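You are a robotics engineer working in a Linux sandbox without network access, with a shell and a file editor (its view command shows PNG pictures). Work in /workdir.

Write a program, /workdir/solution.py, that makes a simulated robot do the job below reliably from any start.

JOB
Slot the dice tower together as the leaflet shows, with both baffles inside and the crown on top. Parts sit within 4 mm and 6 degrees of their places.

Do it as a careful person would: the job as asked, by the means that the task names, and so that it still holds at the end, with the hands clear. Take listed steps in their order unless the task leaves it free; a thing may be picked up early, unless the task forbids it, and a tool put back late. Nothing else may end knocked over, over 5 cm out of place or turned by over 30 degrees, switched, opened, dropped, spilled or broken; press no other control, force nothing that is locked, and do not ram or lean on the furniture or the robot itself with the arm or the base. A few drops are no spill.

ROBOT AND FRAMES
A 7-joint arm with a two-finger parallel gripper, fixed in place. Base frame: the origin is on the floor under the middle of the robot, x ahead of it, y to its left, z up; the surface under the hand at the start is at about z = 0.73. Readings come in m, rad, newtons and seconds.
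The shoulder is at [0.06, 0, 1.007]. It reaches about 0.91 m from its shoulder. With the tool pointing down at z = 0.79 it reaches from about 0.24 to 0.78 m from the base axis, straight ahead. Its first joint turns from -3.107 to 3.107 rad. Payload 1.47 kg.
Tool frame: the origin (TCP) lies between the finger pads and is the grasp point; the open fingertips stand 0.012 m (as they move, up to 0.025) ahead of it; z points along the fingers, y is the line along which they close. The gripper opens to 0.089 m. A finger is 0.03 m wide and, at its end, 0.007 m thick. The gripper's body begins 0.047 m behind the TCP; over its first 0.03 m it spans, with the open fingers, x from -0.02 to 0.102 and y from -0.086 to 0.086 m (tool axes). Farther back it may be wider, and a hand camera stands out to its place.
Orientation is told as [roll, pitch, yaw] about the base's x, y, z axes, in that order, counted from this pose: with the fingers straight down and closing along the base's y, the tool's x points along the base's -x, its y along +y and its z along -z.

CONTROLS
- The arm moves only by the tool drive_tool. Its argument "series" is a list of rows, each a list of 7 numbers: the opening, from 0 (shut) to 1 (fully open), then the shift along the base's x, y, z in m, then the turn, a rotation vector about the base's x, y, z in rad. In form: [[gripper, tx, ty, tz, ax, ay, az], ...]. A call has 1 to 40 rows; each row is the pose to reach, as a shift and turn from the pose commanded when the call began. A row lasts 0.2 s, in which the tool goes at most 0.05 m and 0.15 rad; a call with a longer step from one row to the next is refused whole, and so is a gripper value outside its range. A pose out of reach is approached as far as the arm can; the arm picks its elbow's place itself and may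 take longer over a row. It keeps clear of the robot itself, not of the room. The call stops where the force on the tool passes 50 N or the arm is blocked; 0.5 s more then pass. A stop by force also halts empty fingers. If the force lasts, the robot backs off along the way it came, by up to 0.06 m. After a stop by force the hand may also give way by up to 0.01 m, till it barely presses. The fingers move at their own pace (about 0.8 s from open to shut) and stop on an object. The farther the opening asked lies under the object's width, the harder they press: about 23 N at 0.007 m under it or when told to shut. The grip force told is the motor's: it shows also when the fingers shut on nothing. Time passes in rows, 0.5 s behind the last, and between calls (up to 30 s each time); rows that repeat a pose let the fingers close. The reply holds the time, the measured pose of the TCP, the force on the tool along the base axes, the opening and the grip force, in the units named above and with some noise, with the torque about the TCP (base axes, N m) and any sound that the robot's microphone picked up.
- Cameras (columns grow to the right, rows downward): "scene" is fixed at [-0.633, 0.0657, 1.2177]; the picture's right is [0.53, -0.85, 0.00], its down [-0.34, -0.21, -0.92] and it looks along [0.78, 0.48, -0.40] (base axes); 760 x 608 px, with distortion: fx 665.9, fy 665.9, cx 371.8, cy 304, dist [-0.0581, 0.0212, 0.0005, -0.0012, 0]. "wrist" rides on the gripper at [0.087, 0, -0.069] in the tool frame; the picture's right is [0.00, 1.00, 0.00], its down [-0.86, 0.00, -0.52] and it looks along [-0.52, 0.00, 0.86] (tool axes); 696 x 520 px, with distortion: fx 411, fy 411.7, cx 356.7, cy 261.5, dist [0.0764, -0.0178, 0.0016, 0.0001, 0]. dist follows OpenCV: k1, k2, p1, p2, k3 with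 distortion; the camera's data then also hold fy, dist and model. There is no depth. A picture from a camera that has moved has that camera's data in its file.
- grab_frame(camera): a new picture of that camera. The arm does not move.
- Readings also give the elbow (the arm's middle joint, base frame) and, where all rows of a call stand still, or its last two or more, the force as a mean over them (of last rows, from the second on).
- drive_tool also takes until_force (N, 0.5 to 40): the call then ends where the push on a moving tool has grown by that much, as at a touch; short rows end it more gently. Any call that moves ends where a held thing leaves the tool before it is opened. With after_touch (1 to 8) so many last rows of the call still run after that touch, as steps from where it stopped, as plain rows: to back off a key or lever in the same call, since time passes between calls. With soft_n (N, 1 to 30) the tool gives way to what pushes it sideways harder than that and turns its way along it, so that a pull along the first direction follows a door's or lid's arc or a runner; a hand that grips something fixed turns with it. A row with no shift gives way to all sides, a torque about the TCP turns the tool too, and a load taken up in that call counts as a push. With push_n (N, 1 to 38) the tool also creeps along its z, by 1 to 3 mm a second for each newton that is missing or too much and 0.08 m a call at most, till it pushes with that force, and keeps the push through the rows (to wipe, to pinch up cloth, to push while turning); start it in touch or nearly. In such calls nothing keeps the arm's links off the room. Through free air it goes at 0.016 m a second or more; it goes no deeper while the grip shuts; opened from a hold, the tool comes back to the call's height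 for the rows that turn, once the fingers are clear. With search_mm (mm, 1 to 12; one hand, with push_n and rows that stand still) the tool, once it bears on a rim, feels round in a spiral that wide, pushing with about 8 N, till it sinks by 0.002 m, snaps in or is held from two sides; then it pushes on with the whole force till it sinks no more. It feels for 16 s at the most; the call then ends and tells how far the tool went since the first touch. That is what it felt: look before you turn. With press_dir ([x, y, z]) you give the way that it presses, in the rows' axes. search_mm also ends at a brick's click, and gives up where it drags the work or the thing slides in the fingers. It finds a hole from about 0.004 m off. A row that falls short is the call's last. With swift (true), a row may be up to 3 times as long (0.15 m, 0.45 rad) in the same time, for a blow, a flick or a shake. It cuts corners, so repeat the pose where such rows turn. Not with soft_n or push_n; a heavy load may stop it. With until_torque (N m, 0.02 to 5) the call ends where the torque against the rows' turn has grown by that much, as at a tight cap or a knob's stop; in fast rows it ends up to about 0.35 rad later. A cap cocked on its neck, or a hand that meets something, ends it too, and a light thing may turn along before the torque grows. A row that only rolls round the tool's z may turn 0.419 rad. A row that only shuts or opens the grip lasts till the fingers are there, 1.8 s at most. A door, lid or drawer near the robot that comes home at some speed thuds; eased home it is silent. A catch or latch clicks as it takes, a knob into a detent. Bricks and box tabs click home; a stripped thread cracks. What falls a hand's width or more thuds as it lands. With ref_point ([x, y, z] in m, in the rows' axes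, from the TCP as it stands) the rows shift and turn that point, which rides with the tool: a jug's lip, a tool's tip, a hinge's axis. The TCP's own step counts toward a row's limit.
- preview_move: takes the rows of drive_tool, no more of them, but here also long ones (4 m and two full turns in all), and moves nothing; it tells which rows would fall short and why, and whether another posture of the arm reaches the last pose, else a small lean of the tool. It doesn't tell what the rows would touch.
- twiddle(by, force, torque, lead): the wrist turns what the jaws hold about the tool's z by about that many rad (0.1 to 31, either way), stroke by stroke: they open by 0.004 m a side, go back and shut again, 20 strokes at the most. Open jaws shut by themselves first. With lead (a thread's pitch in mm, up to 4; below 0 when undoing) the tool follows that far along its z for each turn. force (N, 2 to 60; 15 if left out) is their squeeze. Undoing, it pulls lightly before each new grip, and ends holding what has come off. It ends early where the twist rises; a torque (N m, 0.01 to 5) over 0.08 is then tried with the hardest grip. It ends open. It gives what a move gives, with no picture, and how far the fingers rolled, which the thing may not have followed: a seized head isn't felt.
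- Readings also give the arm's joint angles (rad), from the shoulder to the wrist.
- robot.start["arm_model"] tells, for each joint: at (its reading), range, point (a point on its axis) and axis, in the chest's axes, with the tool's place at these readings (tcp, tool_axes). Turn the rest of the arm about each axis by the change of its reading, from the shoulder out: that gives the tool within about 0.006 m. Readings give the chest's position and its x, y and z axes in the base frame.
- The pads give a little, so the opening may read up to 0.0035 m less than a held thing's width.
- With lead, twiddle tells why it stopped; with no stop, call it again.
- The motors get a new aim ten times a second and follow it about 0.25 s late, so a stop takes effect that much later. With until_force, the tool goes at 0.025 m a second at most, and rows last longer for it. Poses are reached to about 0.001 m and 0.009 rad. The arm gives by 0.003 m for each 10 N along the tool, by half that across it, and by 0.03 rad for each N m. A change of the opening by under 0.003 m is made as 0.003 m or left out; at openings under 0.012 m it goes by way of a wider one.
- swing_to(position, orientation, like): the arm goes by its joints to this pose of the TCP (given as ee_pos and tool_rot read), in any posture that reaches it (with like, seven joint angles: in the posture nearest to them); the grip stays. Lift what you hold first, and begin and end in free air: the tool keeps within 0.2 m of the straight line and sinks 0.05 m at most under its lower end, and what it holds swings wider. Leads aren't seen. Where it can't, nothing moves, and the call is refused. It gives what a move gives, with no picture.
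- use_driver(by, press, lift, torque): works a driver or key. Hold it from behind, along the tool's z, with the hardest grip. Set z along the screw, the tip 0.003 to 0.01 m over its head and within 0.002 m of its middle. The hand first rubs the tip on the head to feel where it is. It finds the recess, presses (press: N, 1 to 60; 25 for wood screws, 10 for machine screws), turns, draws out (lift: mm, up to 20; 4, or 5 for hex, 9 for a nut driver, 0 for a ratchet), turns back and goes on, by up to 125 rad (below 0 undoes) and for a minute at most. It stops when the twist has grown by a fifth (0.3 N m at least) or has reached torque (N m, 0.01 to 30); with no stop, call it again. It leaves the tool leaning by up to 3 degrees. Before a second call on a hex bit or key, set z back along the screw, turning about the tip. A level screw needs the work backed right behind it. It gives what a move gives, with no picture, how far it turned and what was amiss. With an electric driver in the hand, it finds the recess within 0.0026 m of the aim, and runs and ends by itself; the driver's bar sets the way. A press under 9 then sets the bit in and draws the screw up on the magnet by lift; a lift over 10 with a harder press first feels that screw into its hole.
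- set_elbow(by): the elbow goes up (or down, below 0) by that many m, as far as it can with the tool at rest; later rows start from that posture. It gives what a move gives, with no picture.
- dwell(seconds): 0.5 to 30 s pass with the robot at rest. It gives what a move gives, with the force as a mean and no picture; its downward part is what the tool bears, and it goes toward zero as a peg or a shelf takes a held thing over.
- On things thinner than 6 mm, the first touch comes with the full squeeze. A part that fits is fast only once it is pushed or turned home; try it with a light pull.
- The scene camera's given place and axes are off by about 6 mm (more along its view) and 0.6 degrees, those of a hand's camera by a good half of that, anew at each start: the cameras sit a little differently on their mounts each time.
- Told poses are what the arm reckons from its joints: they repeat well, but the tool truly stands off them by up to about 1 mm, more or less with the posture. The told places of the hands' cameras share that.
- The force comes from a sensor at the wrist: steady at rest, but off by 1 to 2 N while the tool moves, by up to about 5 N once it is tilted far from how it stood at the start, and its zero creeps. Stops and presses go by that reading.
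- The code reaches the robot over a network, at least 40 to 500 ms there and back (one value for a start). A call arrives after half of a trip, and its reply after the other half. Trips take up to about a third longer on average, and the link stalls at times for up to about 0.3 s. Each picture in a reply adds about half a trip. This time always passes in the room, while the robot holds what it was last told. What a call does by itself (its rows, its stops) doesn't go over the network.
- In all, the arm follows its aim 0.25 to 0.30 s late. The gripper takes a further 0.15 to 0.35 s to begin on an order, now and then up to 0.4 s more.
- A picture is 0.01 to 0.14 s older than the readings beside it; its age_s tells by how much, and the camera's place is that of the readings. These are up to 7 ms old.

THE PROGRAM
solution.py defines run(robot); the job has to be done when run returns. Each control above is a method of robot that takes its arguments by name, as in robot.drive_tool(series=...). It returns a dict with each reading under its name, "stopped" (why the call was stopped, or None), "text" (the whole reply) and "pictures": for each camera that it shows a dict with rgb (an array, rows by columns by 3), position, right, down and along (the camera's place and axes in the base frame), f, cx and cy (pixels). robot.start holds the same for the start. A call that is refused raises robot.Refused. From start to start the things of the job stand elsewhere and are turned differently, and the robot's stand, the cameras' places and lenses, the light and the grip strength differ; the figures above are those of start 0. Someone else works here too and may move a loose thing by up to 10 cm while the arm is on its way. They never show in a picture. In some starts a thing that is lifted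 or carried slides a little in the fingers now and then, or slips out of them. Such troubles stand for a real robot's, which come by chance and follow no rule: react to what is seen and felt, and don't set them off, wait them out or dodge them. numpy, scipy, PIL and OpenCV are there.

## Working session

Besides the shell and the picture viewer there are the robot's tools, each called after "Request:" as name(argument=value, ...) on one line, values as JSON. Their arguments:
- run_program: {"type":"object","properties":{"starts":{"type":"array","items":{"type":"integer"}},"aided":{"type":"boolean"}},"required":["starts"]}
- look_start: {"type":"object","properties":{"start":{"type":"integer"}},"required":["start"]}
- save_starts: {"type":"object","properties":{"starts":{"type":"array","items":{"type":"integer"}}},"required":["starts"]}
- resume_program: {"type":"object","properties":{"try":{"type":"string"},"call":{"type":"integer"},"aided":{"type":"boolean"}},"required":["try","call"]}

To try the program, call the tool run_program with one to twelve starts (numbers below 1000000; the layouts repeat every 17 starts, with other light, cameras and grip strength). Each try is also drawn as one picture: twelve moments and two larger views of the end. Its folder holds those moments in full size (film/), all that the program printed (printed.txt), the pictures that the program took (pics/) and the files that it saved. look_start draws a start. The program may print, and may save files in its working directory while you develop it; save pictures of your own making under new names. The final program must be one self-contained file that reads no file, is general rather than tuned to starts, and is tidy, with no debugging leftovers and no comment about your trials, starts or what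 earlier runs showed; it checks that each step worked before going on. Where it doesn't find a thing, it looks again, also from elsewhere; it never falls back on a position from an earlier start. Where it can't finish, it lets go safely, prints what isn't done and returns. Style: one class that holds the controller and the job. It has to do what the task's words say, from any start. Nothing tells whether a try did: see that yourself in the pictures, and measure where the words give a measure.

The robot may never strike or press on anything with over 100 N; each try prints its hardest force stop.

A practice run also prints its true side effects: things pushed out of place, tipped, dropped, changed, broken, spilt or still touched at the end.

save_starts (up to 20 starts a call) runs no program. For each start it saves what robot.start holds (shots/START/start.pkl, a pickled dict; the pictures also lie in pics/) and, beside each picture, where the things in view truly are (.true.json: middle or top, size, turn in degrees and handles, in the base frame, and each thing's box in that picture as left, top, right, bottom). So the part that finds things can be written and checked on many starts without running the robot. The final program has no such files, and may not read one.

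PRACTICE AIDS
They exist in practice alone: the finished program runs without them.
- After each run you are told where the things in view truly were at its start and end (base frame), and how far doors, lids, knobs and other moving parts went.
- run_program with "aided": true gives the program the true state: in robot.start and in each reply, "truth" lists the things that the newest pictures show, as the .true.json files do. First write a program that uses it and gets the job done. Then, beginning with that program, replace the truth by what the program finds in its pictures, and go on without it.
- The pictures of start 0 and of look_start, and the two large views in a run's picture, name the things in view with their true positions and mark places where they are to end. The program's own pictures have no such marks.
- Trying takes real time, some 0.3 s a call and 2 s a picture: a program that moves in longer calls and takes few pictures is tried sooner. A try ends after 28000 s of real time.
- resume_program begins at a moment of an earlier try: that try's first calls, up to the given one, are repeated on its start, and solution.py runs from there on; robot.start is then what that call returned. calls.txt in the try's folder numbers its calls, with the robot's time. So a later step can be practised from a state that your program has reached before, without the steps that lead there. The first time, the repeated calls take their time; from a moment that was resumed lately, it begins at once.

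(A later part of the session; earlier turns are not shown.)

```bash
cd /workdir/dev; sed -n 1,380p src/d_job.py
```

```text
# ---------------------------------------------------------------- the job

class Setback(Exception):
    """A step didn't work; the job looks at how things stand and goes on from there."""


class DiceTower:
    def __init__(self, robot):
        self.robot = robot
        self.reply = robot.start
        self.commanded, self.opening = self.tool, 89.0
        self.held, self.grip = None, None
        self.mount = inv(self.tool) @ make_view(robot.start["pictures"]["wrist"]).told
        self.mount_error, self.scene_error = np.eye(4), np.eye(4)
        self.rack_colour, self.tower, self.setbacks = None, None, 0
        self.post = (shape(block(-28, 28, -28, 28, 0, 900)), pose(*POST, TABLE))
        self.unknown = [(shape(block(-1500, 1500, -1500, 1500, 0, 270)), pose(z=TABLE)), self.post]
        self.leaflet = shape(block(-330, 330, 220, 450, 0, 130), block(-330, 330, 260, 450, 0, 260))
        self.board = self.thing("board", "board", board_shape(), None)
        self.base = self.thing("base", "base", base_shape(), WALNUT, spans=(0, 65, 0), lift=50)
        top, wall, baffle = GROOVE_Z + WALL_HEIGHT, wall_shape(), baffle_shape()
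        walls = [self.thing(f"{name} side wall", "wall", wall, BIRCH, spans=(90, 6, 0), lift=30,
                            home=pose(215 * side, 80, WALL_HEIGHT), stages=(62, 27, 0), slack=7,
                            seat=pose(TOWER_X, WALL_Y * side, top))
                 for name, side in (("first", -1), ("second", 1))]
        baffles = [self.thing(f"{name} baffle", "baffle", baffle, YELLOW, spans=(0, 6, 42), lift=30,
                              home=pose(215 * side, -102, 42, 90), stages=(78, 54, 0), slack=25,
                              seat=pose(TOWER_X + SLOT_ENDS[side][0], 0, GROOVE_Z + SLOT_ENDS[side][1],
                                        pitch=side * (90 - SLOPE)) @ pose(z=24, yaw=90))
                   for name, side in (("upper", -1), ("lower", 1))]
        panels = [self.thing(f"{name} end panel", "panel", panel_shape(height), colour, spans=(71.2, 6, 0), lift=30,
                             home=pose(215 * side, 10, height, 90), stages=(height + 12, height - 50, 44, 0),
                             slack=7,
                             seat=pose(TOWER_X + 35 * side, 0, top, 90))
                  for name, colour, side, height in (("blue", BLUE, -1, 187), ("red", RED, 1, 135))]
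        self.crown = self.thing("crown", "crown", crown_shape(), WALNUT, spans=(6, 6, 0), lift=45,
                                stages=(34, 21, 4.5), slack=3, seat=pose(TOWER_X, 0, top - 12))
        self.walls, self.plates = walls, walls + baffles + panels
        self.parts = self.plates + [self.crown]

    @staticmethod
    def thing(name, kind, form, colour, **more):
        """A thing at the pose T. Its spans are its widths between the fingers along its axes; its home is in
        the board's frame, its seat in the base's, and its stages are heights over the seat on the way in."""
        return SimpleNamespace(name=name, kind=kind, shape=form, colour=colour, T=None, placed=False, **more)

    @property
    def tool(self):
        return told_tool(self.reply)

    @property
    def width(self):
        return self.reply["width"] * 1e3

    @property
    def placed(self):
        return [part for part in self.parts if part.placed]

    def known(self, *without):
        return [t for t in (self.board, self.base, *self.parts) if t.T is not None and t not in (self.held, *without)]

    def scenery(self, *without):
        """Shape and pose of everything that is known to stand about."""
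        if self.board.T is None:
            return self.unknown
        return [(t.shape, t.T) for t in self.known(*without)] + [(self.leaflet, self.board.T), self.post]

    def outline(self):
        """Points on the hand and on what it holds, in the tool's frame."""
        points = hand_points(round(self.width))
        return points if self.held is None else np.vstack([points, carry(self.grip, skin(self.held.shape.boxes, 11))])

    # ---- moving

    def rows(self, tools):
        now = self.commanded
        turns = Rotation.from_matrix(tools[:, :3, :3] @ now[:3, :3].T).as_rotvec()
        return np.c_[np.full(len(tools), self.opening / 89), (tools[:, :3, 3] - now[:3, 3]) / 1e3, turns].tolist()

    def drive(self, tools, **limits):
        """Runs through the tool poses; tells whether it came to the last."""
        for part in np.array_split(tools, -(-len(tools) // 40)):
            self.reply = self.robot.drive_tool(series=self.rows(part), **limits)
            distance, angle = apart(self.tool, part[-1])
            arrived = not self.reply["stopped"] and distance < 6 and angle < 2.5
            # The commanded pose is only known by reckoning, so it is kept drawn toward the measured one.
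            trust = arrived * (0.6 if distance < 2 else 1)
            self.commanded = self.tool @ nudge(step_of(inv(self.tool) @ part[-1]) * trust)
            self.check_load()
            if not arrived:
                return False
        return True

    def check_load(self):
        if self.held is not None and self.reply["stopped"]:
            self.reply = self.robot.dwell(seconds=1.0)
        if self.held is not None and abs(self.width - self.span(self.held, inv(self.grip))) > 3.8:
            lost, self.held = self.held, None
            raise Setback(f"the {lost.name} slipped out of the fingers")

    def glide(self, goal, speed=60.0, **limits):
        """A straight move at about that many mm a second."""
        tools = between(coordinates(self.tool), coordinates(goal), speed / 5, 4, eased=not limits)
        return self.drive(np.array([*tools, goal]), **limits)

    def travel(self, goal):
        """Goes to the tool pose by a way that keeps the hand and its load clear of everything."""
        for attempt, margin in enumerate((22, 16, 12, 8)):
            way = find_way(self.tool, goal, self.outline(), self.scenery(), margin, attempt + 4 * self.setbacks)
            if way is None:
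                continue
            shift, turn = (45, 8) if self.held is None else (30, 6)
            tools = np.vstack([between(a, b, shift, turn, eased=True) for a, b in zip(way, way[1:])])
            if not self.drive(np.array([*tools, goal])):
                raise Setback("the arm was held up on its way")
            return
        raise Setback("the arm found no way to a pose")

    def swing_elbow(self, out):
        """Goes to free air, and there swings the elbow out past the post or upright."""
        facing = np.clip(coordinates(self.tool)[3], 0, 170)
        self.travel(tools_at(np.array([[*(SHOULDER + [40, 560, 90]), facing, 0, 0]]))[0])
        like = [0.7, 0.5, 1.2, 1.2, -0.5, 1.7] if out else [1.5, 0.3, 0.0, 1.3, 0.0, 1.6]
        self.reply = self.robot.swing_to(position=list(self.reply["ee_pos"]), orientation=list(self.reply["tool_rot"]),
                                         like=[*like, self.reply["joint angles"][6]])
        self.commanded = self.tool
        self.check_load()

    def place_elbow(self, tools):
        """Has the elbow out if the tool poses lie behind the post, and upright if they don't."""
        behind = max(heading(wrist_of(tool)) for tool in tools) > 103
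        joints = self.reply["joint angles"]
        swung = joints[1] * np.sin(joints[2])
        if not ((joints[1] > 0 and swung > 0.35) if behind else abs(swung) < 0.25):
            self.swing_elbow(behind)

    def set_opening(self, opening):
        self.opening = opening
        self.drive(np.array([self.commanded] * 3))

    # ---- looking

    def snap(self):
        view = make_view(self.robot.grab_frame(camera="wrist")["pictures"]["wrist"])
        view.T, view.tool = view.told @ self.mount_error, view.told @ inv(self.mount)
        view.riders = [(shape(*finger_solids(self.width)), view.tool)]
        if self.held is not None:
            view.riders.append((self.held.shape, view.tool @ self.grip))
        return view

    def overview(self):
        view = make_view(self.robot.grab_frame(camera="scene")["pictures"]["scene"])
        view.T = self.scene_error @ view.told
        view.riders = [(shape(*hand_solids(self.width)), self.tool)]
        return view

    def look(self, point, distance, bearing, elevation):
        """A picture of the point from about that side; bearing 0 is the robot's side."""
        toward = heading(SHOULDER - point) + bearing
        now, choices = coordinates(self.tool), []
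        for aside, higher, farther in itertools.product((0, -15, 15, -35, 35, -70, 70), (0, 10, 22), (0, 50, 110, 180)):
            sight = pose(*point, toward + aside, -min(elevation + higher, 89)) @ pose(distance + farther, pitch=-90)
            for roll in range(0, 360, 15):
                tool = sight @ pose(yaw=roll) @ inv(self.mount)
                place = coordinates(tool)
                cost = norm(place[4:]) + 0.08 * abs(place[3] - now[3]) + abs(aside) + 1.5 * higher + farther / 4
                if reach_margin(tool) > 30 and norm(place[4:]) < 50 and heading(wrist_of(tool)) < 108:
                    choices.append((cost, tool))
        outline, scenery = self.outline(), self.scenery()
        for _, tool in sorted(choices, key=lambda choice: choice[0]):
            if clearance(tool[None], outline, scenery)[0] > 28:
                if self.held is None and heading(wrist_of(tool)) > 103:
                    self.place_elbow([tool])
                self.travel(tool)
                return self.snap()
        raise Setback("there is no place to look from")

    def refit(self, things, views, spread, frame=None, least=0.5):
        """Fits the things, as one, to the views; they keep their poses unless they are seen well."""
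        result = fit([(t.shape, t.T) for t in things], things[0].T if frame is None else frame, views, spread,
                     self.scenery(*things))
        result.good = result.share > least and result.count > 40
        if result.good:
            for t in things:
                t.T = result.motion @ t.T
        return result

    def survey(self):
        """Looks over the board, calibrates the cameras there and finds everything that is on it."""
        if self.held is None:
            self.set_opening(89)
        centre = self.rough_board() if self.board.T is None else self.board.T[:3, 3]
        outward = heading(centre - SHOULDER) - 90
        # Each survey looks from other places than the one before.
        wider, turned = (1, 1.5, 0.7, 1.9)[self.setbacks % 4], (0, -15, 15)[self.setbacks % 3]
        views = [self.look(carry(pose(*centre, outward), np.array([x, y, 0]) * wider), distance, bearing + turned, rise)
                 for x, y, distance, bearing, rise in ((110, 0, 400, 100, 72), (0, 0, 530, 0, 85),
                                                       (-50, -40, 420, 45, 58), (50, 40, 440, -45, 58),
                                                       (-110, 0, 400, -100, 72))]
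        self.calibrate(views)
        if self.board.T is None:
            self.find_board(views, centre, outward)
        loose = [thing for thing in (self.base, self.crown) if not thing.placed and thing is not self.held]
        for thing in loose:
            self.locate(thing, views)
        views += [self.look(centre if thing.T is None else thing.T[:3, 3], 290, bearing + turned, 55)
                  for thing, bearing in ((self.base, -60), (self.crown, 180), (self.base, 60))]
        self.calibrate(views)
        self.refit([self.board], views, (2, 2, 2, 0.05, 0.05, 0.4), least=0.35)
        for thing in loose + [plate for plate in self.plates if not plate.placed and plate is not self.held]:
            if not self.locate(thing, views) and not self.search(thing, views):
                raise Setback(f"the {thing.name} wasn't found")
            thing.placed = thing is not self.base and self.seated(thing)
        things = [(t.shape, t.T) for t in self.known()]
        result = fit(things, self.board.T @ pose(z=60), [self.overview()], (12, 12, 12, 0.6, 0.6, 0.6), [self.post])
        self.scene_error = inv(result.motion) @ self.scene_error

    def calibrate(self, views):
        if self.held is None:
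            self.mount_error = hand_eye(views)
        for view in views:
            view.T = view.told @ self.mount_error

    def rough_board(self):
        """The middle of the green felt, from both cameras."""
        views = [self.overview(), self.snap()]
        image, grid = top_view(views, np.r_[SHOULDER[:2], FELT], 1000, 10, lambda rgb: greenness(rgb).clip(0))
        return best_places(image, grid, lambda x, y: rectangle(x, y, 300, 180), 360, range(0, 180, 15), 1)[0][1][:3, 3]

    def find_board(self, views, centre, outward):
        image, grid = top_view(views, centre, 520, 5, greenness)
        self.board.T = best_places(image, grid, board_pattern, 400, outward + np.arange(-88, 90, 2), 1)[0][1]
        self.refit([self.board], views, (6, 6, 1, 0.05, 0.05, 1.5), least=0.2)
        for plate in self.plates:
            plate.T = self.board.T @ plate.home
        if not self.refit([self.board, *self.plates], views, (2, 2, 1, 0.05, 0.05, 0.4), least=0.42).good:
            self.board.T = None
            raise Setback("the board wasn't found")
        racks = carry(self.board.T, np.array([[[x, y, 16] for x in (-175, 175) for y in range(-140, 60, 10)]]))
        colours = np.vstack([sample(view.rgb, project(view, racks))[0][visible(view, racks[0], self.scenery())]
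                             for view in views])
        self.rack_colour = np.median(colours, axis=0)

    def brownness(self, rgb):
        red = chroma(rgb)[0] - chroma(self.rack_colour)[0]
        return np.clip((red - 0.02) / 0.05, -1, 1) * (red < 0.3)

    def buried(self, thing, T):
        """How much of the thing would lie within other things at this pose, unless it stands in a slot."""
        if abs(T[2, 2]) > 0.98 and thing in self.plates or thing is self.base or thing.placed:
            return 0.0
        body = carry(T, filling(thing.shape, 200)) + 2 * UP
        within = [inside(form.solids, carry(inv(P), body)) for form, P in self.scenery(thing) if form is not self.leaflet]
        return np.any([body[:, 2] < TABLE, *within], axis=0).mean()

    def best_guess(self, thing, guesses, views, spread, least):
        """Gives the thing the guessed pose that fits the views best; tells whether any fits."""
        riders = self.placed if thing is self.base else []
        others, results = self.scenery(thing, *riders), [(least, None)]
        for guess in guesses:
            for _ in range(2):
                group = [(thing.shape, guess)] + [(part.shape, guess @ part.seat) for part in riders]
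                result = fit(group, guess @ pose(*thing.shape.hull.mean(0)), views, spread, others)
                guess = result.motion @ guess
            results.append((result.share * min(result.count / 200, 1) - self.buried(thing, guess), guess))
        thing.T = max(results, key=lambda result: result[0])[1]
        for part in riders:
            part.T = None if thing.T is None else thing.T @ part.seat
        return thing.T is not None

    def locate(self, thing, views):
        """Finds a plate where it was last seen, and the base or the crown wherever it stands upright."""
        guesses = [] if thing.T is None else [thing.T]
        if thing.kind not in ("base", "crown"):
            return self.best_guess(thing, guesses, views, (1, 2, 1, 1, 0.4, 0.5), 0.5)
        pattern, level, turns, spread = ((base_pattern, 30, 360, (4, 4, 0.5, 0.05, 0.05, 2.5)) if thing is self.base
                                         else (crown_pattern, 20, 90, (3, 3, 3, 4, 4, 3)))
        others = self.scenery(thing, *self.placed) if thing is self.base else self.scenery(thing)
        image, grid = top_view(views, self.board.T[:3, 3] + UP * level, 420, 3, self.brownness, others)
        guesses += [T @ pose(z=-level, yaw=turn) for score, T in best_places(image, grid, pattern, 150, range(0, turns, 4), 3)
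                    for turn in ((0,) if thing is self.base else (0, 90)) if score > 0.25]
        return (self.best_guess(thing, guesses, views, spread, 0.55)
                or self.best_guess(thing, guesses, views, (5, 5, 6, 5, 5, 3), 0.48))

    def search(self, thing, views):
        """Finds a thing by its colour, however it has fallen, and measures it from close by."""
        things, masks = [t for t in self.known(thing) if t is not self.board], []
        alike = [t for t in things if norm(np.subtract(t.colour, thing.colour)[:2]) < 0.27]
        for view in views:
            mask = likeness(cv2.GaussianBlur(view.rgb, None, 1.2), thing.colour, self.rack_colour)
            mask[silhouette(view, [(t.shape, t.T) for t in things] + view.riders) & (mask < 0)] = 0
            mask[silhouette(view, [(t.shape, t.T) for t in alike])] = 0
            masks.append(mask)
        guesses = [T for _, T in likely_poses(thing.shape, views, masks, self.board.T, 10)]
        return self.best_guess(thing, guesses, views, (3, 3, 3, 3, 3, 3), 0.4) and self.examine(thing, views)

    def examine(self, thing, views=()):
        """Measures a thing that lies or leans somewhere, and which way round it is."""
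        middle = thing.shape.hull.mean(0)
        views = [*views, *(self.look(carry(thing.T, middle), 250, bearing, 60) for bearing in (-70, 70))]
        turns = [pose(), pose(pitch=180), pose(roll=180), pose(yaw=90 if thing is self.crown else 180)]
        guesses = [thing.T @ pose(*middle) @ turn @ pose(*-middle) for turn in turns]
        return self.best_guess(thing, guesses, views, (2, 2, 2, 2, 2, 2), 0.5)

    def inspect_tower(self):
        """Measures the base and what stands in it; a part that isn't in its place is to be set anew."""
        placed = self.placed
        point = carry(self.base.T, np.array([TOWER_X, 0, 135] if placed else [-25, 0, 30]))
        side = np.sign(self.reply["joint angles"][6]) or 1
        views = [self.look(point, 290 if placed else 270, side * bearing, 48) for bearing in (40, 120)]
        if not self.refit([self.base], views, (3, 3, 0.7, 0.1, 0.1, 1.5), least=0.45).good:
            raise Setback("the base isn't where it was")
        for part in placed:
            part.T = self.base.T @ part.seat
        for part in placed:
            spread = (3, 3, 4, 3, 3, 1.5) if part is self.crown else (1.5, 3, 4, 1.2, 0.7, 0.7)
            seen = self.refit([part], views, spread)
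            if part.kind == placed[-1].kind and not (self.seated(part) and (seen.good or seen.count < 80)):
                part.placed = False
                raise Setback(f"the {part.name} isn't in its place")
        steps = [step_of(inv(self.base.T) @ wall.T @ inv(wall.seat)) for wall in self.walls if wall.placed]
        self.tower = self.base.T @ nudge(np.mean(steps, axis=0)) if len(steps) == 2 else self.base.T

    def offset(self, part):
        """Shift and turn of a part from its seat, whichever way round it is."""
        steps = [step_of(inv(self.base.T @ part.seat) @ part.T @ pose(yaw=turn)) for turn in (0, 180)]
        return min(steps, key=lambda step: norm(step[3:]))

    def seated(self, part):
        """Until the crown is on, the walls may lean in their grooves and take the other parts along."""
        step = self.offset(part)
        return abs(step[2]) < 3.2 and norm(step[:3]) < (3.8 if part is self.crown else 9) and norm(step[3:]) < 4

    # ---- choosing grips and places

    @staticmethod
    def span(thing, grasp):
        return thing.spans[np.abs(grasp[:3, 1]).argmax()]

    def gape(self, thing, grasp):
        span = self.span(thing, grasp)
        return 16 if span == 6 else min(89, round(span) + (20 if thing is self.base else 9))

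    @staticmethod
    def grips(thing):
        """Ways to hold the thing for setting it: (cost, the tool's pose in the thing's frame)."""
        if thing.kind == "base":
            return [(abs(lean), pointing_down(pose(-58, 0, 52, turn, lean)))
                    for turn in (0, 180) for lean in (0, 12, -12, 24, -24)]
        if thing.kind == "crown":
            return [(abs(lean), pointing_down(pose(yaw=side) @ pose(0, 49 if side % 180 else 46, 0, turn)
                                              @ pose(-lean / 3, 0, 9 + abs(lean) / 4, 0, lean) @ pose(z=26)))
                    for side in (0, 90, 180, 270) for turn in (0, 180) for lean in (0, 10, -10, 25, -25, 45, -45)]
        if thing.kind == "baffle":
            return [(0, pointing_down(pose(0, 0, 3, turn))) for turn in (0, 180)]
        return [(max(lean, -2 * lean) + 24 - depth, pointing_down(pose(0, 0, 0.2 * abs(lean) - depth, turn, lean)))
                for turn in (0, 180) for lean in (0, 8, 16, 24, 32, -8, -20, -32) for depth in (24, 16, 8)]

    def makeshift_grips(self, thing):
        """Ways to get hold of a fallen part: the crown from below, a plate across its edges or at any edge."""
        middle = pose(*thing.shape.hull.mean(0))
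        if thing is self.crown:
            return [(cost, middle @ pose(pitch=180) @ inv(middle) @ grasp) for cost, grasp in self.grips(thing)]
        half_x, _, half_z = np.ptp(thing.shape.hull, axis=0) / 2
        baffle, grips = thing.kind == "baffle", []
        tip = fingertip(thing.spans[2 if baffle else 0])
        for face, turn, lean, along, deeper in itertools.product(
                (90, -90), (0, 180), (0, 15, -15, 30, -30, 45, -45), (0, 15, -15, -30) if baffle else (0, -15, -30, 15), (0, 8)):
            corner = 15 * np.sin(np.radians(abs(lean)))
            at = middle @ (pose(along, roll=face) if baffle else pose(z=along, roll=face) @ pose(yaw=90))
            grips.append((abs(lean) + abs(along) / 2 - deeper,
                          pointing_down(at @ pose(z=corner - 2.6 - deeper, yaw=turn, pitch=lean) @ pose(z=tip))))
        for side, turn, lean in itertools.product((90, 180, 270), (0, 180), (0, 25, -25, 50, -50)):
            edge = half_z if side == 180 else min(half_x, 45 if thing.kind != "panel" else 35.6)
            grips.append((abs(lean) / 2, pointing_down(middle @ pose(pitch=side) @ pose(z=edge - 3, yaw=turn, pitch=lean))))
        return grips

    def rests(self, part):
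```

```bash
cd /workdir/dev; sed -n 381,760p src/d_job.py
```

```text
        """Where a fallen part can be laid for a better grip: the crown on its side, a plate on the tower."""
        middle = pose(*-part.shape.hull.mean(0))
        if part is self.crown:
            return [self.board.T @ pose(215 * rack, -30, 16 + (52 if side else 49), yaw, roll=roll) @ pose(yaw=side) @ middle
                    for rack in (1, -1) for yaw in (0, 90, 180, 270) for roll in (90, -90) for side in (0, 90)]
        # A baffle bridges the walls with its length, a panel with its height; the edge to be gripped juts out.
        ahead, yaws = (pose(22), (60, 75, 90, 105, 120)) if part.kind == "baffle" else (pose(y=-18), (-40, -20, 0, 20, 40))
        return [self.tower @ pose(TOWER_X, 0, GROOVE_Z + WALL_HEIGHT + 3, turn) @ ahead @ pose(yaw=yaw, roll=90)
                @ pose(yaw=flip) @ middle for turn in (0, 180) for yaw in yaws for flip in (0, 180)]

    @staticmethod
    def ease(tools, opening, obstacles):
        """The lesser of the room about the hand and the reach to spare, up to 25; the fingertips need less."""
        tools, points = np.array(tools), hand_points(round(opening))
        reach, tips = reach_margin(tools).min(), points[:, 2] > fingertip(opening) - 14
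        return reach if reach < 0 else min(25, reach, clearance(tools, points[~tips], obstacles, 25).min(),
                                           6 * clearance(tools, points[tips], obstacles, 5).min())

    def way_out(self, thing, T):
        """The straight move that frees the thing from what it stands in or lies under, with least rubbing."""
        body, others = carry(T, filling(thing.shape, 300)), self.scenery(thing)
        ways = [T[:3, 2], UP] + [side * T[:3, axis] + rise * UP for rise in (1, 0.2) for axis in (2, 0) for side in (1, -1)]
        lengths, choices = np.arange(5.0, 240, 5), []
        for way in (way / norm(way) for way in ways if way[2] > 0.1):
            moves = np.array([pose(*way * length) for length in lengths])
            free = (lengths >= thing.lift) & (clearance(moves, body, others) > 8)
            last = free.argmax() if free.any() else len(free) - 1
            swept = (body + moves[:last + 1, None, :3, 3]).reshape(-1, 3)
            rubbing = sum(inside(form.solids, carry(inv(P), swept)).sum() for form, P in others)
            choices.append((rubbing + lengths[last] / 5 + 4 * len(choices), moves[last]))
            if rubbing == 0 and way[2] > 0.9:
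                break
        return min(choices, key=lambda choice: choice[0])[1]

    def choose_grip(self, thing, T, grips, routes, fitted=()):
        """The plan that is easiest for taking the thing at T and bringing it along a route, if there is one."""
        there = self.scenery(thing, *fitted)
        here = there if any(np.hypot(*apart(T, route[-1])) < 50 for route in routes) else self.scenery(thing)
        out, plans = np.eye(4) if thing.placed else self.way_out(thing, T), []
        for cost, grasp in grips:
            gape = self.gape(thing, grasp)
            taking = self.ease([T @ grasp @ pose(z=-back) for back in (0, 25, 60)] + [out @ T @ grasp], gape, here)
            for route in routes if taking > 3 else ():
                setting = self.ease([goal @ grasp for goal in route], gape, there)
                if setting > 3:
                    plans.append(SimpleNamespace(cost=cost + 250 / taking + 250 / setting, grasp=grasp, out=out,
                                                 route=route))
        return min(plans, key=lambda plan: plan.cost, default=None)

    def plan_setting(self, part, T):
        """A plan for setting the part in the tower. Only a wall can go in with a makeshift grip."""
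        wall = part.kind == "wall"
        turns = (0,) if wall else (0, 180)
        routes = [[self.tower @ part.seat @ pose(z=up, yaw=turn) for up in part.stages] for turn in turns]
        plan = self.choose_grip(part, T, self.grips(part), routes, () if wall else (self.base, *self.placed))
        return plan or (self.choose_grip(part, T, self.makeshift_grips(part), routes) if wall else None)

    def building_ease(self, T):
        """How easily the hand gets at the baffles' slots and the tower's top with the base there."""
        racked = [(part.shape, part.T) for part in self.plates if part.kind == "panel" and not part.placed]
        racked.append((self.leaflet, self.board.T))
        eases = []
        for part in self.parts:
            if not part.placed and part.kind != "wall":
                grasps = [grasp for cost, grasp in self.grips(part) if cost in (0, 16)]
                stages = (0, 40, 80) if part.kind == "baffle" else (part.stages[0] + 10,)
                ways = [np.array([T @ part.seat @ pose(z=up) @ grasp for up in stages]) for grasp in grasps]
                tools = max(ways, key=lambda way: reach_margin(way).min())
                eases.append(self.ease(tools, 18, racked) if part.kind == "baffle" else reach_margin(tools).min())
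                # A stretched arm can't bend its elbow round the post.
                eases.append(3 * (118 - heading(wrist_of(tools[-1]))))
        return min(eases)

    def choose_site(self):
        """A free place near the base at which the tower can be built."""
        racks = shape(*self.board.shape.solids[1:])
        obstacles = [(racks if form is self.board.shape else form, pose(z=50) @ T) for form, T in self.scenery(self.base)]
        footprint, sites = skin([[(-112, -56, 10), (112, 56, 34)]]), []
        for x, y, turn, skew in itertools.product(range(-30, 31, 15), range(-110, 71, 15), (0, 180), (0, -14, 14)):
            T = self.board.T @ pose(x, y, 0, turn + skew)
            room = clearance((pose(z=50) @ T)[None], footprint, obstacles)[0]
            if room > 10:
                distance, angle = apart(self.base.T, T)
                crown = norm((T @ self.crown.seat)[:2, 3] - self.crown.T[:2, 3])
                merit = min(self.building_ease(T), 20) + min(room, 20) / 3 + min(crown, 160) / 15
                sites.append((merit - distance / 25 - angle / 30, T))
        if not sites:
            raise Setback("there is no room for the base")
        return max(sites, key=lambda site: site[0])[1]

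    # ---- taking and setting

    def approach(self, thing, grasp):
        """Brings the open fingers to a little before the grasp, and measures the thing from there."""
        self.set_opening(self.gape(thing, grasp))
        self.travel(thing.T @ grasp @ pose(z=-65))
        spread = (2, 2, 1, 1.5, 1.5, 1.5) if thing is self.crown else (1, 1.5, 0.5, 0.5, 0.1, 0.7)
        seen = self.refit([thing], [self.snap()], spread, least=0.4)
        if not seen.good and seen.count > 40:
            raise Setback(f"the {thing.name} isn't where it was")
        self.glide(thing.T @ grasp @ pose(z=-58))

    def seize(self, thing, grasp):
        self.glide(thing.T @ grasp, 25, until_force=5)
        if apart(self.tool, thing.T @ grasp)[0] < 3:
            self.set_opening(0)
        if self.opening > 0 or abs(self.width - self.span(thing, grasp)) > 3.8:
            raise Setback(f"the fingers didn't get the {thing.name}")
        self.held, self.grip = thing, inv(grasp)

    def take(self, thing, plan):
        """Lifts the thing; if it stood upright and slides far in the fingers, grips it afresh."""
        self.place_elbow([thing.T @ plan.grasp] + [goal @ plan.grasp for goal in plan.route])
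        self.approach(thing, plan.grasp)
        racked = thing in self.plates and abs((thing.T - self.board.T @ thing.home)[2, 3]) < 3
        for attempt in range(4):
            self.seize(thing, plan.grasp)
            self.glide(plan.out @ self.tool, 30)
            self.measure_load(self.snap())
            slide, tilt = apart(plan.grasp, inv(self.grip))
            firm = slide < (12 if thing.kind in ("wall", "panel") else 6) and tilt < 3
            if firm or attempt == 3 or thing.T[2, 2] < 0.99:
                return
            if racked and (inv(thing.T) @ self.tool @ self.grip)[2, 3] > 15:
                thing.T, racked = thing.T @ pose(y=8, z=16), False
                self.glide(thing.T @ pose(z=8) @ inv(self.grip), 20)
            self.set_down(thing.T)

    def measure_load(self, view):
        """Measures how the held thing sits in the fingers; it may have turned or slid down between them."""
        load, down = self.held, -view.tool[2, :3]
        frame = view.tool @ pose(z=12, pitch=np.degrees(np.arctan2(down[0], down[2])))
        view.riders, overview, scenery = view.riders[:1], self.overview(), self.scenery()
        expected, results = view.tool @ self.grip, []
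        for slide in range(0, 36, 5):
            T = pose(*frame[:3, 2] * slide) @ expected
            result = fit([(load.shape, T)], frame, [view, overview], (0.4, 0.5, 2, 1, 2, 0.5), scenery)
            T = result.motion @ T
            results.append((result.share - 0.03 * min(apart(T, expected)[0], 4), T))
        merit, T = max(results, key=lambda result: result[0])
        if merit > 0.3:
            T = fit([(load.shape, T)], frame, [view], (0.3, 0.4, 0.5, 0.4, 0.4, 0.4), scenery).motion @ T
            self.grip = inv(view.tool) @ T
        view.riders.append((load.shape, view.tool @ self.grip))

    def set_down(self, T):
        self.glide(pose(z=5) @ T @ inv(self.grip), 25, until_force=8)
        self.glide(pose(z=-0.5) @ T @ inv(self.grip), 8, until_force=8)
        self.let_go()

    def let_go(self):
        thing, self.held = self.held, None
        thing.T = self.tool @ self.grip
        self.set_opening(self.gape(thing, inv(self.grip)))

    def back_off(self):
        """Draws the open fingers off what they held: along that thing if they point about along it."""
        axis = self.grip[:3, 2]
        self.glide(self.tool @ pose(*65 * (axis if axis[2] < -0.8 else -UP)), 40)

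    def shift(self, thing, plan):
        """Carries the thing to where the plan's route ends and leaves it there."""
        self.take(thing, plan)
        try:
            self.travel(plan.route[0] @ inv(self.grip))
        except Setback:
            self.put_back()
            raise
        self.measure_load(self.snap())
        self.set_down(plan.route[-1])
        self.back_off()

    def site_base(self):
        """Moves the base to where the tower can be built, unless it stands at such a place."""
        if self.building_ease(self.base.T) > 12 and self.base.T[2, 2] > 0.9998:
            return
        site = self.choose_site()
        plan = self.choose_grip(self.base, self.base.T, self.grips(self.base), [[pose(z=50) @ site, site]])
        if plan is None:
            raise Setback("the base can't be taken")
        self.shift(self.base, plan)

    def retrieve(self, part):
        """Lays a fallen part where it can be gripped for setting."""
        routes = [[pose(z=35) @ T, T] for T in self.rests(part) if self.plan_setting(part, T)]
        plan = self.choose_grip(part, part.T, self.makeshift_grips(part), routes)
        if plan is None:
            raise Setback(f"the {part.name} can't be taken where it lies")
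        self.shift(part, plan)
        if not self.examine(part):
            raise Setback(f"the {part.name} didn't stay where it was laid")

    def align(self, part):
        """Measures the held part and the tower in one picture; tells whether the tower is where it was."""
        view = self.snap()
        self.measure_load(view)
        standing = [self.base] if part.kind == "wall" else self.placed
        seen = self.refit(standing, [view], (1.2, 1.2, 0.6, 0.1, 0.1, 0.4), self.tower @ part.seat, 0.38)
        if seen.good:
            self.tower = seen.motion @ self.tower
            if self.base not in standing:
                self.base.T = seen.motion @ self.base.T
        return seen.share > 0.3 or seen.count < 60

    def hook(self, part, side):
        """Poses over the seat that ease a wall into its groove with one corner first, or that catch one wall
        with the crown and draw it toward the other."""
        if part.kind == "wall":
            foot = pose(z=-WALL_HEIGHT)
            return [foot @ pose(side * x, 0, z, pitch=side * tilt) @ inv(foot)
                    for x, z, tilt in ((-3.5, 27, 4), (-3.5, 18, 4), (2, 18, 4), (2, 12, 0))]
        splay = max(apart(self.walls[0].T, self.walls[1].T)[0] / 2 - WALL_Y, 0)
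        return [pose(0, side * y, z, roll=side * tilt)
                for y, z, tilt in ((-splay - 3, 21, 5), (-splay - 3, 11.5, 5), (splay + 2, 11.5, 5), (splay + 2, 6, 0))]

    def way_in(self, part, stage, following, aside):
        """The tool's poses from one of the part's stages to the next."""
        seat = self.tower @ part.seat
        ways = [[pose(z=stage), pose(z=max(following, stage - 30))]]
        if part.kind in ("wall", "crown") and following == part.stages[-1]:
            ways = [self.hook(part, side) for side in (1, -1)]
        if part.kind == "panel" and stage == part.stages[1]:
            # A panel keeps a little away from the baffles' ends while it passes them.
            seat = self.tower @ pose(2 * np.sign(part.seat[0, 3] - TOWER_X)) @ part.seat
        # The crown draws the walls upright over the base.
        end = self.base.T @ part.seat if part is self.crown and following == part.stages[-1] else seat
        ways = [np.array([seat @ pose(*aside) @ T for T in way] + [end @ pose(z=following)]) @ inv(self.grip)
                for way in ways]
        return max(ways, key=lambda way: reach_margin(way).min())

    def feel_along(self, part, way, home):
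        """Moves the part through the tool poses, stopping at a touch; tells whether it got through."""
        for goal in way[:-1]:
            self.glide(goal, 6, until_force=7)
            if apart(self.tool, goal)[0] > 3:
                return False
        self.glide(way[-1], 15, until_force=7)
        aim = way[-1] @ self.grip
        if home and part is self.crown:
            self.measure_load(self.snap())
        distance, angle = apart(self.tool @ self.grip, aim)
        return distance < (part.slack if home else 3) and angle < 3

    def insert(self, part):
        """Slides the held part home, stage by stage; where it catches, tries a little to the side."""
        for stage, following in zip(part.stages, part.stages[1:]):
            for aside in ((0, 0), (0, 0), (0, 1.4), (0, -1.4), (1.5, 0), (-1.5, 0), (3, 0), (-3, 0)):
                if not self.align(part) and stage == part.stages[0]:
                    raise Setback("the tower isn't where it was")
                start, *way = self.way_in(part, stage, following, aside)
                self.glide(start, 20)
                if self.feel_along(part, way, following == part.stages[-1]):
                    break
                self.glide(start, 20, until_force=10)
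            else:
                self.glide(self.tower @ part.seat @ pose(z=part.stages[0] + 8) @ inv(self.grip), 25, until_force=10)
                raise Setback(f"the {part.name} doesn't go in")

    def fetch(self, part):
        """Takes the part with a grip in which it can be set."""
        if part.kind == "wall":
            taken = [np.sign(wall.seat[1, 3]) for wall in self.walls if wall.placed]
            far = np.sign((self.base.T[:3, 3] - SHOULDER) @ self.base.T[:3, 1])
            part.seat[1, 3] = WALL_Y * (-taken[0] if taken else far)
        # Of two like parts, the one nearer to where it goes in is taken.
        entry = self.tower @ part.seat @ pose(z=200)
        twin = min((p for p in self.parts if p.shape is part.shape and not p.placed), key=lambda p: apart(p.T, entry)[0])
        part.T, twin.T = twin.T, part.T
        plan = self.plan_setting(part, part.T)
        if plan is None and part.kind != "wall":
            self.retrieve(part)
            plan = self.plan_setting(part, part.T)
        if plan is None:
            raise Setback(f"the {part.name} can't be taken and set within reach")
        part.seat = inv(self.tower) @ plan.route[-1] @ pose(z=-part.stages[-1])
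        self.take(part, plan)

    def set_part(self, part):
        if self.held is part:
            self.place_elbow([self.tower @ part.seat @ pose(z=part.stages[0]) @ inv(self.grip)])
        else:
            self.fetch(part)
        self.travel(self.tower @ part.seat @ pose(z=part.stages[0] + 8) @ inv(self.grip))
        self.insert(part)
        self.let_go()
        part.placed = True
        self.back_off()
        if part.kind == "baffle":
            self.push_home(part)

    def push_home(self, baffle):
        """Pushes the baffle that was just let go to the ends of its slots, with the shut fingertips."""
        start, touch = self.tool, inv(self.grip)
        touch[:3, 3] = 0, 0, fingertip(0) - 1.5
        self.set_opening(0)
        self.glide(self.tower @ baffle.seat @ touch, 12, until_force=6)
        self.glide(start, 40)

    def straighten(self, wall):
        """Pinches a leaning wall at its top and stands it upright."""
        seat = self.base.T @ wall.seat
        plan = self.choose_grip(wall, wall.T, self.grips(wall), [[seat]])
        if plan is not None:
            self.place_elbow([seat @ plan.grasp])
            self.approach(wall, plan.grasp)
            self.seize(wall, plan.grasp)
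            self.glide(seat @ pose(y=-0.3 * np.sign(wall.seat[1, 3])) @ plan.grasp, 8, until_force=7)
            self.let_go()
            self.back_off()

    def put_back(self):
        """Leaves what the hand holds where it was taken."""
        if self.held is not None:
            with contextlib.suppress(Setback):
                self.travel(pose(z=25) @ self.held.T @ inv(self.grip))
        if self.held is not None:
            self.set_down(self.held.T)
            self.back_off()

    def regroup(self):
        """After a setback, frees the hand and brings the arm into the open."""
        if self.held is not next((part for part in self.parts if not part.placed), None):
            self.put_back()
        if self.held is None:
            self.set_opening(min(self.width + 10, 89))
            if self.ease([self.tool @ pose(z=-50)], self.width, self.scenery()) > 3:
                self.glide(self.tool @ pose(z=-50), 40)
        self.swing_elbow(False)

    def assemble(self):
        self.survey()
        if not self.placed and self.held is None:
            self.site_base()
        for part in self.parts:
            if not part.placed:
                self.inspect_tower()
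                leaning = [wall for wall in self.walls if wall.placed and abs(self.offset(wall)[1]) > 3]
                if leaning and self.held is None:
                    for wall in leaning:
                        self.straighten(wall)
                    self.inspect_tower()
                self.set_part(part)
        self.inspect_tower()

    def faults(self):
        """What the last inspection shows to be out of tolerance."""
        for part in self.parts:
            middle = pose(*part.shape.hull.mean(0))
            step = step_of(inv(middle) @ nudge(self.offset(part)) @ middle)
            if norm(step[:3]) > 4 or norm(step[3:]) > 6:
                yield f"the {part.name} is {norm(step[:3]):.0f} mm and {norm(step[3:]):.0f} degrees off its place"

    def build(self):
        for self.setbacks in range(MOST_SETBACKS):
            try:
                if self.setbacks:
                    self.regroup()
                self.assemble()
                faults = list(self.faults())
                break
            except (Setback, self.robot.Refused) as setback:
                print("Setback:", setback)
        else:
            with contextlib.suppress(Setback, self.robot.Refused):
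                self.put_back()
                self.regroup()
            faults = [f"the {part.name} isn't set" for part in self.parts if not part.placed]
            faults = faults or ["the tower couldn't be checked"]
        print("Not done: " + "; ".join(faults) if faults else "The dice tower is complete.")


def run(robot):
    DiceTower(robot).build()
```

```bash
cd /workdir/dev; cat src/y_drop.py src/z_dev.py pl.py p2.py
```

```text
# ---- practice only: lets chosen parts go during their first carry
DROPS=__DROPS__; SEED=__SEED__; MOST_SETBACKS=14
_dd=DiceTower.drive
def _drop(self,tools,**k):
    if 'rng' not in _S:
        _S['rng']=np.random.default_rng(int(self.robot.start['pictures']['scene']['rgb'].sum())+SEED); _S['todo']=list(DROPS)
    st=[f.name for f in _tb.extract_stack()]
    key=next((d for d in _S['todo'] if self.held is not None and d in self.held.name),None)
    if key and 'travel' in st and 'put_back' not in st and 'retrieve' not in st and len(tools)>6:
        _S['todo'].remove(key); n=int(min(len(tools),30)*_S['rng'].uniform(0.15,0.8))
        _dd(self,tools[:n],**k); _p('DROP(%s %s)'%(key,np.round(carry(inv(self.board.T)@self.tool@self.grip,self.held.shape.hull.mean(0))).astype(int).tolist()))
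        self.reply=self.robot.drive_tool(series=[[(self.width+7)/89,0,0,0,0,0,0]]*4)
        return _dd(self,np.array([self.commanded]*3))
    return _dd(self,tools,**k)
DiceTower.drive=_drop



# ================= development trailer =================
import warnings; warnings.simplefilter('ignore')
import time as _time, pickle as _pickle, traceback as _tb, re as _re
_S = dict(n=0, pics=0, fits=[], t0=_time.process_time(), log=None, truth=None)
def _p(*a):
    if _S['log'] is None: _S['log']=open('log.txt','w')
    print(*a,file=_S['log'],flush=True)
def _show(T): return np.round(np.r_[T[:3,3],Rotation.from_matrix(T[:3,:3]).as_euler('ZYX',degrees=True)],1).tolist()
def _swivel(r):
    T=told_tool(r); w=T[:3,3]-246.8*T[:3,2]-SHOULDER; e=np.array(r['elbow'])*1e3-SHOULDER
    return -cross2(w[:2]/norm(w[:2]),e[:2])
class _Bot:
    def __init__(s, r): s.r=r; s.start=r.start; s.Refused=r.Refused
    def __getattr__(s, k):
        f=getattr(s.r,k)
        def g(**kw):
            _S['n']+=1
            try: r=f(**kw)
            except s.Refused as e:
                _p('  REFUSED',k,str(e)[:300]); raise
            if k=='grab_frame':
                _S['pics']+=1
                for p in r['pictures'].values(): p['n']=_S['pics']
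                if r.get('truth'):
                    t=r['truth']; t=t['things'] if isinstance(t,dict) else t
                    now={(x['name'][:11],*[round(c*1e3) for c in x['centre']],x.get('yaw'),x.get('tilt')) for x in t if 'centre' in x}
                    new=now-(_S['truth'] or set()); _S['truth']=now|(_S['truth'] or set())
                    if new: _p('   truth',sorted(new,key=str))
            elif k=='preview_move': _p(f"  #{_S['n']} preview {r['text'][-300:]}")
            else:
                extra=' '.join(l for l in r['text'].split('\n') if (':' not in l[:16] or 'reach' in l or 'sound' in l) and not l.startswith('joints allow'))
                _p(f"  #{_S['n']} t{r['clock']:.0f} {k if k!='drive_tool' else len(kw['series'])} {kw.get('until_force','')} {np.round(np.array(r['ee_pos'])*1e3,1).tolist()} F{r['ft_force']} w{r['width']*1e3:.1f} J{np.round(r['joint angles'],1).tolist()} sw{_swivel(r):.0f}".replace(', ',' '), r['stopped'] or '', extra[:150])
            return r
        return g
_make_view=make_view
def make_view(p):
    v=_make_view(p); v.n=p.get('n',0); return v
_fit=fit
def fit(parts,frame,views,spread,others=(),**kw):
    r=_fit(parts,frame,views,spread,others,**kw)
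    st=[f.name for f in _tb.extract_stack()[:-1] if f.name not in('refit','g','<listcomp>','<genexpr>')]
    names=[_S['names'].get(id(f),'?') for f,_ in parts]
    if st[-1] not in ('best_guess','measure_load'): _p(f"    fit{len(_S['fits'])} {st[-1]} {'+'.join(n[:8] for n in names)} v{[v.n for v in views]} share {r.share:.2f} n {r.count} step {np.round(step_of(inv(frame)@r.motion@frame),2).tolist()}".replace(', ',' '))
    _S['fits'].append(dict(parts=[(_S['names'].get(id(f)),T) for f,T in parts],others=[(_S['names'].get(id(f)),T) for f,T in others],frame=frame,spread=spread,motion=r.motion,kw=kw,
        share=r.share,fn=st[-1],views=[dict(n=v.n,T=v.T,told=v.told,tool=v.tool,riders=v.riders) for v in views]))
    return r
_hand_eye=hand_eye
def hand_eye(*a):
    r=_hand_eye(*a); _p('    hand_eye',np.round(step_of(r),2).tolist()); return r
def _wrap(name,after=None):
    f=getattr(DiceTower,name,None)
    if f is None: return
    def g(self,*a,**k):
        _p(f"> {name}",*[x.name for x in a if hasattr(x,'kind')],f"cpu {_time.process_time()-_S['t0']:.0f}")
        r=f(self,*a,**k)
        if after: after(self,r,a)
        return r
    setattr(DiceTower,name,g)
def _state(s,r=None,a=None):
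    for t in (s.board,s.base,*s.parts):
        if t.T is not None and (t.placed or t.kind in('board','base','crown')): _p('     ',t.name,np.round(step_of(inv(s.base.T@t.seat)@t.T),1).tolist() if t.placed else _show(t.T))
for _n in ('survey','inspect_tower'): _wrap(_n,_state)
_tk=DiceTower.take
def _t(s,thing,plan):
    _p('     plan cost %.0f grasp'%plan.cost,_show(plan.grasp),'tool',np.round(coordinates(thing.T@plan.grasp)).tolist(),'->',np.round(coordinates(plan.route[-1]@plan.grasp)).tolist(),'out',plan.out[:3,3].round().tolist()); return _tk(s,thing,plan)
DiceTower.take=_t
_bg=DiceTower.best_guess
def _b(s,thing,guesses,views,*a):
    k=len(_S['fits']); r=_bg(s,thing,guesses,views,*a)
    _p(f'     guess {thing.name} fit{k}..',' '.join('%.0f'%(100*f['share']) for f in _S['fits'][k+1::2]),'->',_show(thing.T) if r else None); return r
DiceTower.best_guess=_b
for _n in ('site_base','take','set_part','let_go','align','insert','set_down','straighten','regroup','search','retrieve','examine','put_back','drag','push_home'): _wrap(_n)
_ml=DiceTower.measure_load
def _m(self,view):
    g=self.grip; k=len(_S['fits']); _ml(self,view); e=step_of(inv(g)@self.grip)
    _p(f"     load fit{k}..",' '.join('%.0f'%(100*f['share']) for f in _S['fits'][k:]),'change',np.round(e,1).tolist(),'centre',np.round(carry(view.tool@self.grip,self.held.shape.hull.mean(0))).tolist())
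DiceTower.measure_load=_m
_drive=DiceTower.drive
def _d(self,tools,**k):
    r=_drive(self,tools,**k); e=step_of(inv(tools[-1])@self.tool)
    if k or not r or norm(e[:3])>1.2: _p('     arrived' if r else '     NOT ARRIVED',np.round(e,2).tolist())
    return r
DiceTower.drive=_d
_si=Setback.__init__
def _s2(self,*a):
    _p('!! SETBACK',*a); _si(self,*a); j=_S.get('job')
    if j:
        _S.setdefault('states',[]).append(dict(why=a,tower=j.tower,things={t.name:(t.T,t.placed,getattr(t,'seat',None)) for t in (j.board,j.base,*j.parts)}))
        _pickle.dump(_S['states'],open('states.pkl','wb'))
Setback.__init__=_s2
def run(robot):
    job=_S['job']=DiceTower(_Bot(robot))
    _S['names']={id(t.shape):t.name for t in (job.board,job.base,*job.parts)}; _S['names'][id(job.leaflet)]='leaflet'
    try: getattr(job,'main',job.build)()
    except Exception:
        _p(_tb.format_exc()); print(_tb.format_exc()[-100:])
        job.robot.grab_frame(camera='wrist'); job.robot.grab_frame(camera='scene')
    finally:
        _pickle.dump(dict(pics=_S['pics'],fits=_S['fits'],mount=job.mount,err=job.mount_error),open('fits.pkl','wb'))
        print('cpu %.0f calls %d pics %d'%(_time.process_time()-_S['t0'],_S['n'],_S['pics']))
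# offline planning on hand-made or saved states
import sys; sys.argv,ARGS=sys.argv[:1],sys.argv[1:]
exec(open('/workdir/dev/mock.py').read().split("def go(")[0])
import glob
def show(T): return np.round(np.r_[T[:3,3],Rotation.from_matrix(T[:3,:3]).as_euler('ZYX',degrees=True)]).astype(int).tolist()
def make(board,base,placed,crown=None):
    j=DiceTower(Bot(0)); j.board.T=pose(*board); j.base.T=j.tower=pose(*base)
    j.crown.T=pose(*crown) if crown else j.board.T@pose(0,-130)
    for i,p in enumerate(j.parts):
        p.placed=i<placed
        if p.placed: p.T=j.base.T@p.seat
        elif p is not j.crown: p.T=j.board.T@p.home
    return j
def saved(run,k):
    s=pickle.load(open(glob.glob(f'/workdir/runs/{run}*')[0]+'/states.pkl','rb'))[k]; j=DiceTower(Bot(0)); j.tower=s['tower']
    for t in (j.board,j.base,*j.parts):
        t.T,t.placed,seat=s['things'][t.name]
        if seat is not None: t.seat=seat
    return j
exec(open('/workdir/dev/pl.py').read())
rng=np.random.default_rng(int(ARGS[0]))
L=[((393.2,449,738.7,-45),(378.9,414.1,739,-30.9),(288,290,739,-145)),((11,595,739,0),(23.7,619.9,739,180),(12,455,739,27)),((31.3,571.5,738.8,-2.6),(49.1,610.4,739.1,177.8),(0,437,739,138)),((55,455,739,-1),(71,523,739,164),(114,326,739,49))]
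for b,t,c in L[int(ARGS[0])::2]:
  for i in (2,4,5):
    j=make(b,t,i,c); p=j.parts[i]; t0=time.time()
    routes=[[pose(z=35)@T,T] for T in j.rests(p) if j.plan_setting(p,T)]; res=[]
    while len(res)<14:
        x,y=rng.choice([-1,1])*rng.uniform(60,290),rng.uniform(-170,150)
        T=j.board.T@pose(x,y,3,rng.uniform(0,360),roll=rng.choice([90,-90]))@pose(*-p.shape.hull.mean(0))
        if j.buried(p,T)>0:
            T=pose(z=16)@T
            if j.buried(p,T)>0 or not(160<abs(x)<270 and -150<y<90): continue
        plan=j.choose_grip(p,T,j.makeshift_grips(p),routes)
        res.append('%d'%plan.cost if plan else 'NO(%d,%d,%d)'%(x,y,T[2,3]-739))
    print(b[:2],p.name[:5],len(routes),'routes',*res,'%.0fs'%(time.time()-t0),flush=True)
```

```bash
cd /workdir/runs; grep -H "SETBACK" 00*/log.txt 01[0-5]*/log.txt 2>/dev/null | sed 's/log.txt:!! SETBACK//' | uniq -c | head -60; cat ../dev/lg.sh ../dev/br.py; ls 016_start25
```

```text
      3 007_start16/ the arm found no way to a pose
      1 011_start3/ the upper baffle slipped out of the fingers
      1 012_start3/ the base slipped out of the fingers
      1 013_start19/ the blue end panel slipped out of the fingers
      1 014_start26/ the base isn't where it was
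      2 014_start26/ the arm was held up on its way
      1 014_start27/ the lower baffle isn't in its place
      9 014_start27/ the lower baffle can't be taken where it lies
      1 014_start31/ the base isn't where it was
      1 014_start31/ the lower baffle doesn't go in
      1 014_start36/ the upper baffle slipped out of the fingers
      1 014_start36/ the crown slipped out of the fingers
#!/bin/bash
# lg.sh RUN [from-pattern] [to-pattern]
f=$(ls -d /workdir/runs/$1* | head -1)/log.txt
grep -v "find crown\|find base" $f | sed 's/stopped in row \([0-9]*\): the force on the tool changed.*/TOUCH row \1/' | sed -n "/${2:-.}/,/${3:-zzzz}/p" | cut -c1-${W:-170}
# brief of runs: br.py RUNPREFIX...
import sys,glob,re,json
for pre in sys.argv[1:]:
  for run in sorted(glob.glob(f'/workdir/runs/{pre}*')):
    try: L=open(run+'/log.txt').read().split('\n')
    except Exception: print(run,'no log'); continue
    out=[run.split('/')[-1]]; fn=''; state=[]
    for l in L:
        if l.startswith('>'):
            w=l.split(); fn=w[1]; name=''.join(x[:3] for x in w[2:-2][:2])
            if fn=='set_part': out.append('|'+name)
            elif fn in('set_down','straighten','survey','search','retrieve','put_back','drag'): out.append(fn.upper()+name)
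            if fn=='inspect_tower': state=[]
        elif 'load fit' in l:
            e=json.loads(re.search(r'change (\[.*?\])',l).group(1)); sh=l.split('..')[1].split('change')[0].split()
            if max(map(abs,e[:3]))>2.5 or max(map(abs,e[3:]))>2: out.append('slide(%.0f,%.0f,%.0f°)'%(e[0],e[2],max(e[3:],key=abs)))
            if max(map(int,sh[:-1] or sh))<55: out.append('lowshare%d'%max(map(int,sh[:-1] or sh)))
        elif 'NOT ARRIVED' in l:
            e=json.loads(l[l.index('['):]); out.append('stop[%.0f]'%max(e[:3],key=abs))
        elif 'SETBACK' in l: out.append('!!'+l[11:]+'!!')
        elif 'Error' in l or 'Failure' in l and 'raise' not in l: out.append('!!!'+l[:90])
        elif l.startswith('DROP'): out.append(l)
        elif 'REFUSED' in l: out.append(l[:80])
        elif re.match(r'    fit\d+ ',l):
            sh=float(re.search(r'share ([\d.]+)',l).group(1)); n=int(re.search(r' n (\d+)',l).group(1))
            if sh<0.5 and n>40: out.append('weak:'+' '.join(l.split()[:3])+'=%.2f'%sh)
        elif re.match(r'      (first|second|upper|lower|blue|red|crown)',l) and fn=='inspect_tower':
            e=json.loads(l[l.index('['):])
            if abs(e[2])<100:
                state.append(max(map(abs,e[:3])))
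                if state[-1]>2.5: out.append('off:'+l.split()[0]+str(e[:3]).replace(' ',''))
    t=[l for l in L if l.startswith('  #')]
    print(' '.join(out),'END',len(state),'max %.1f'%max(state or [0]),t[-1].split()[1] if t else '')
calls.txt
film
film.png
fits.pkl
log.txt
pics
printed.txt
solution.py
```

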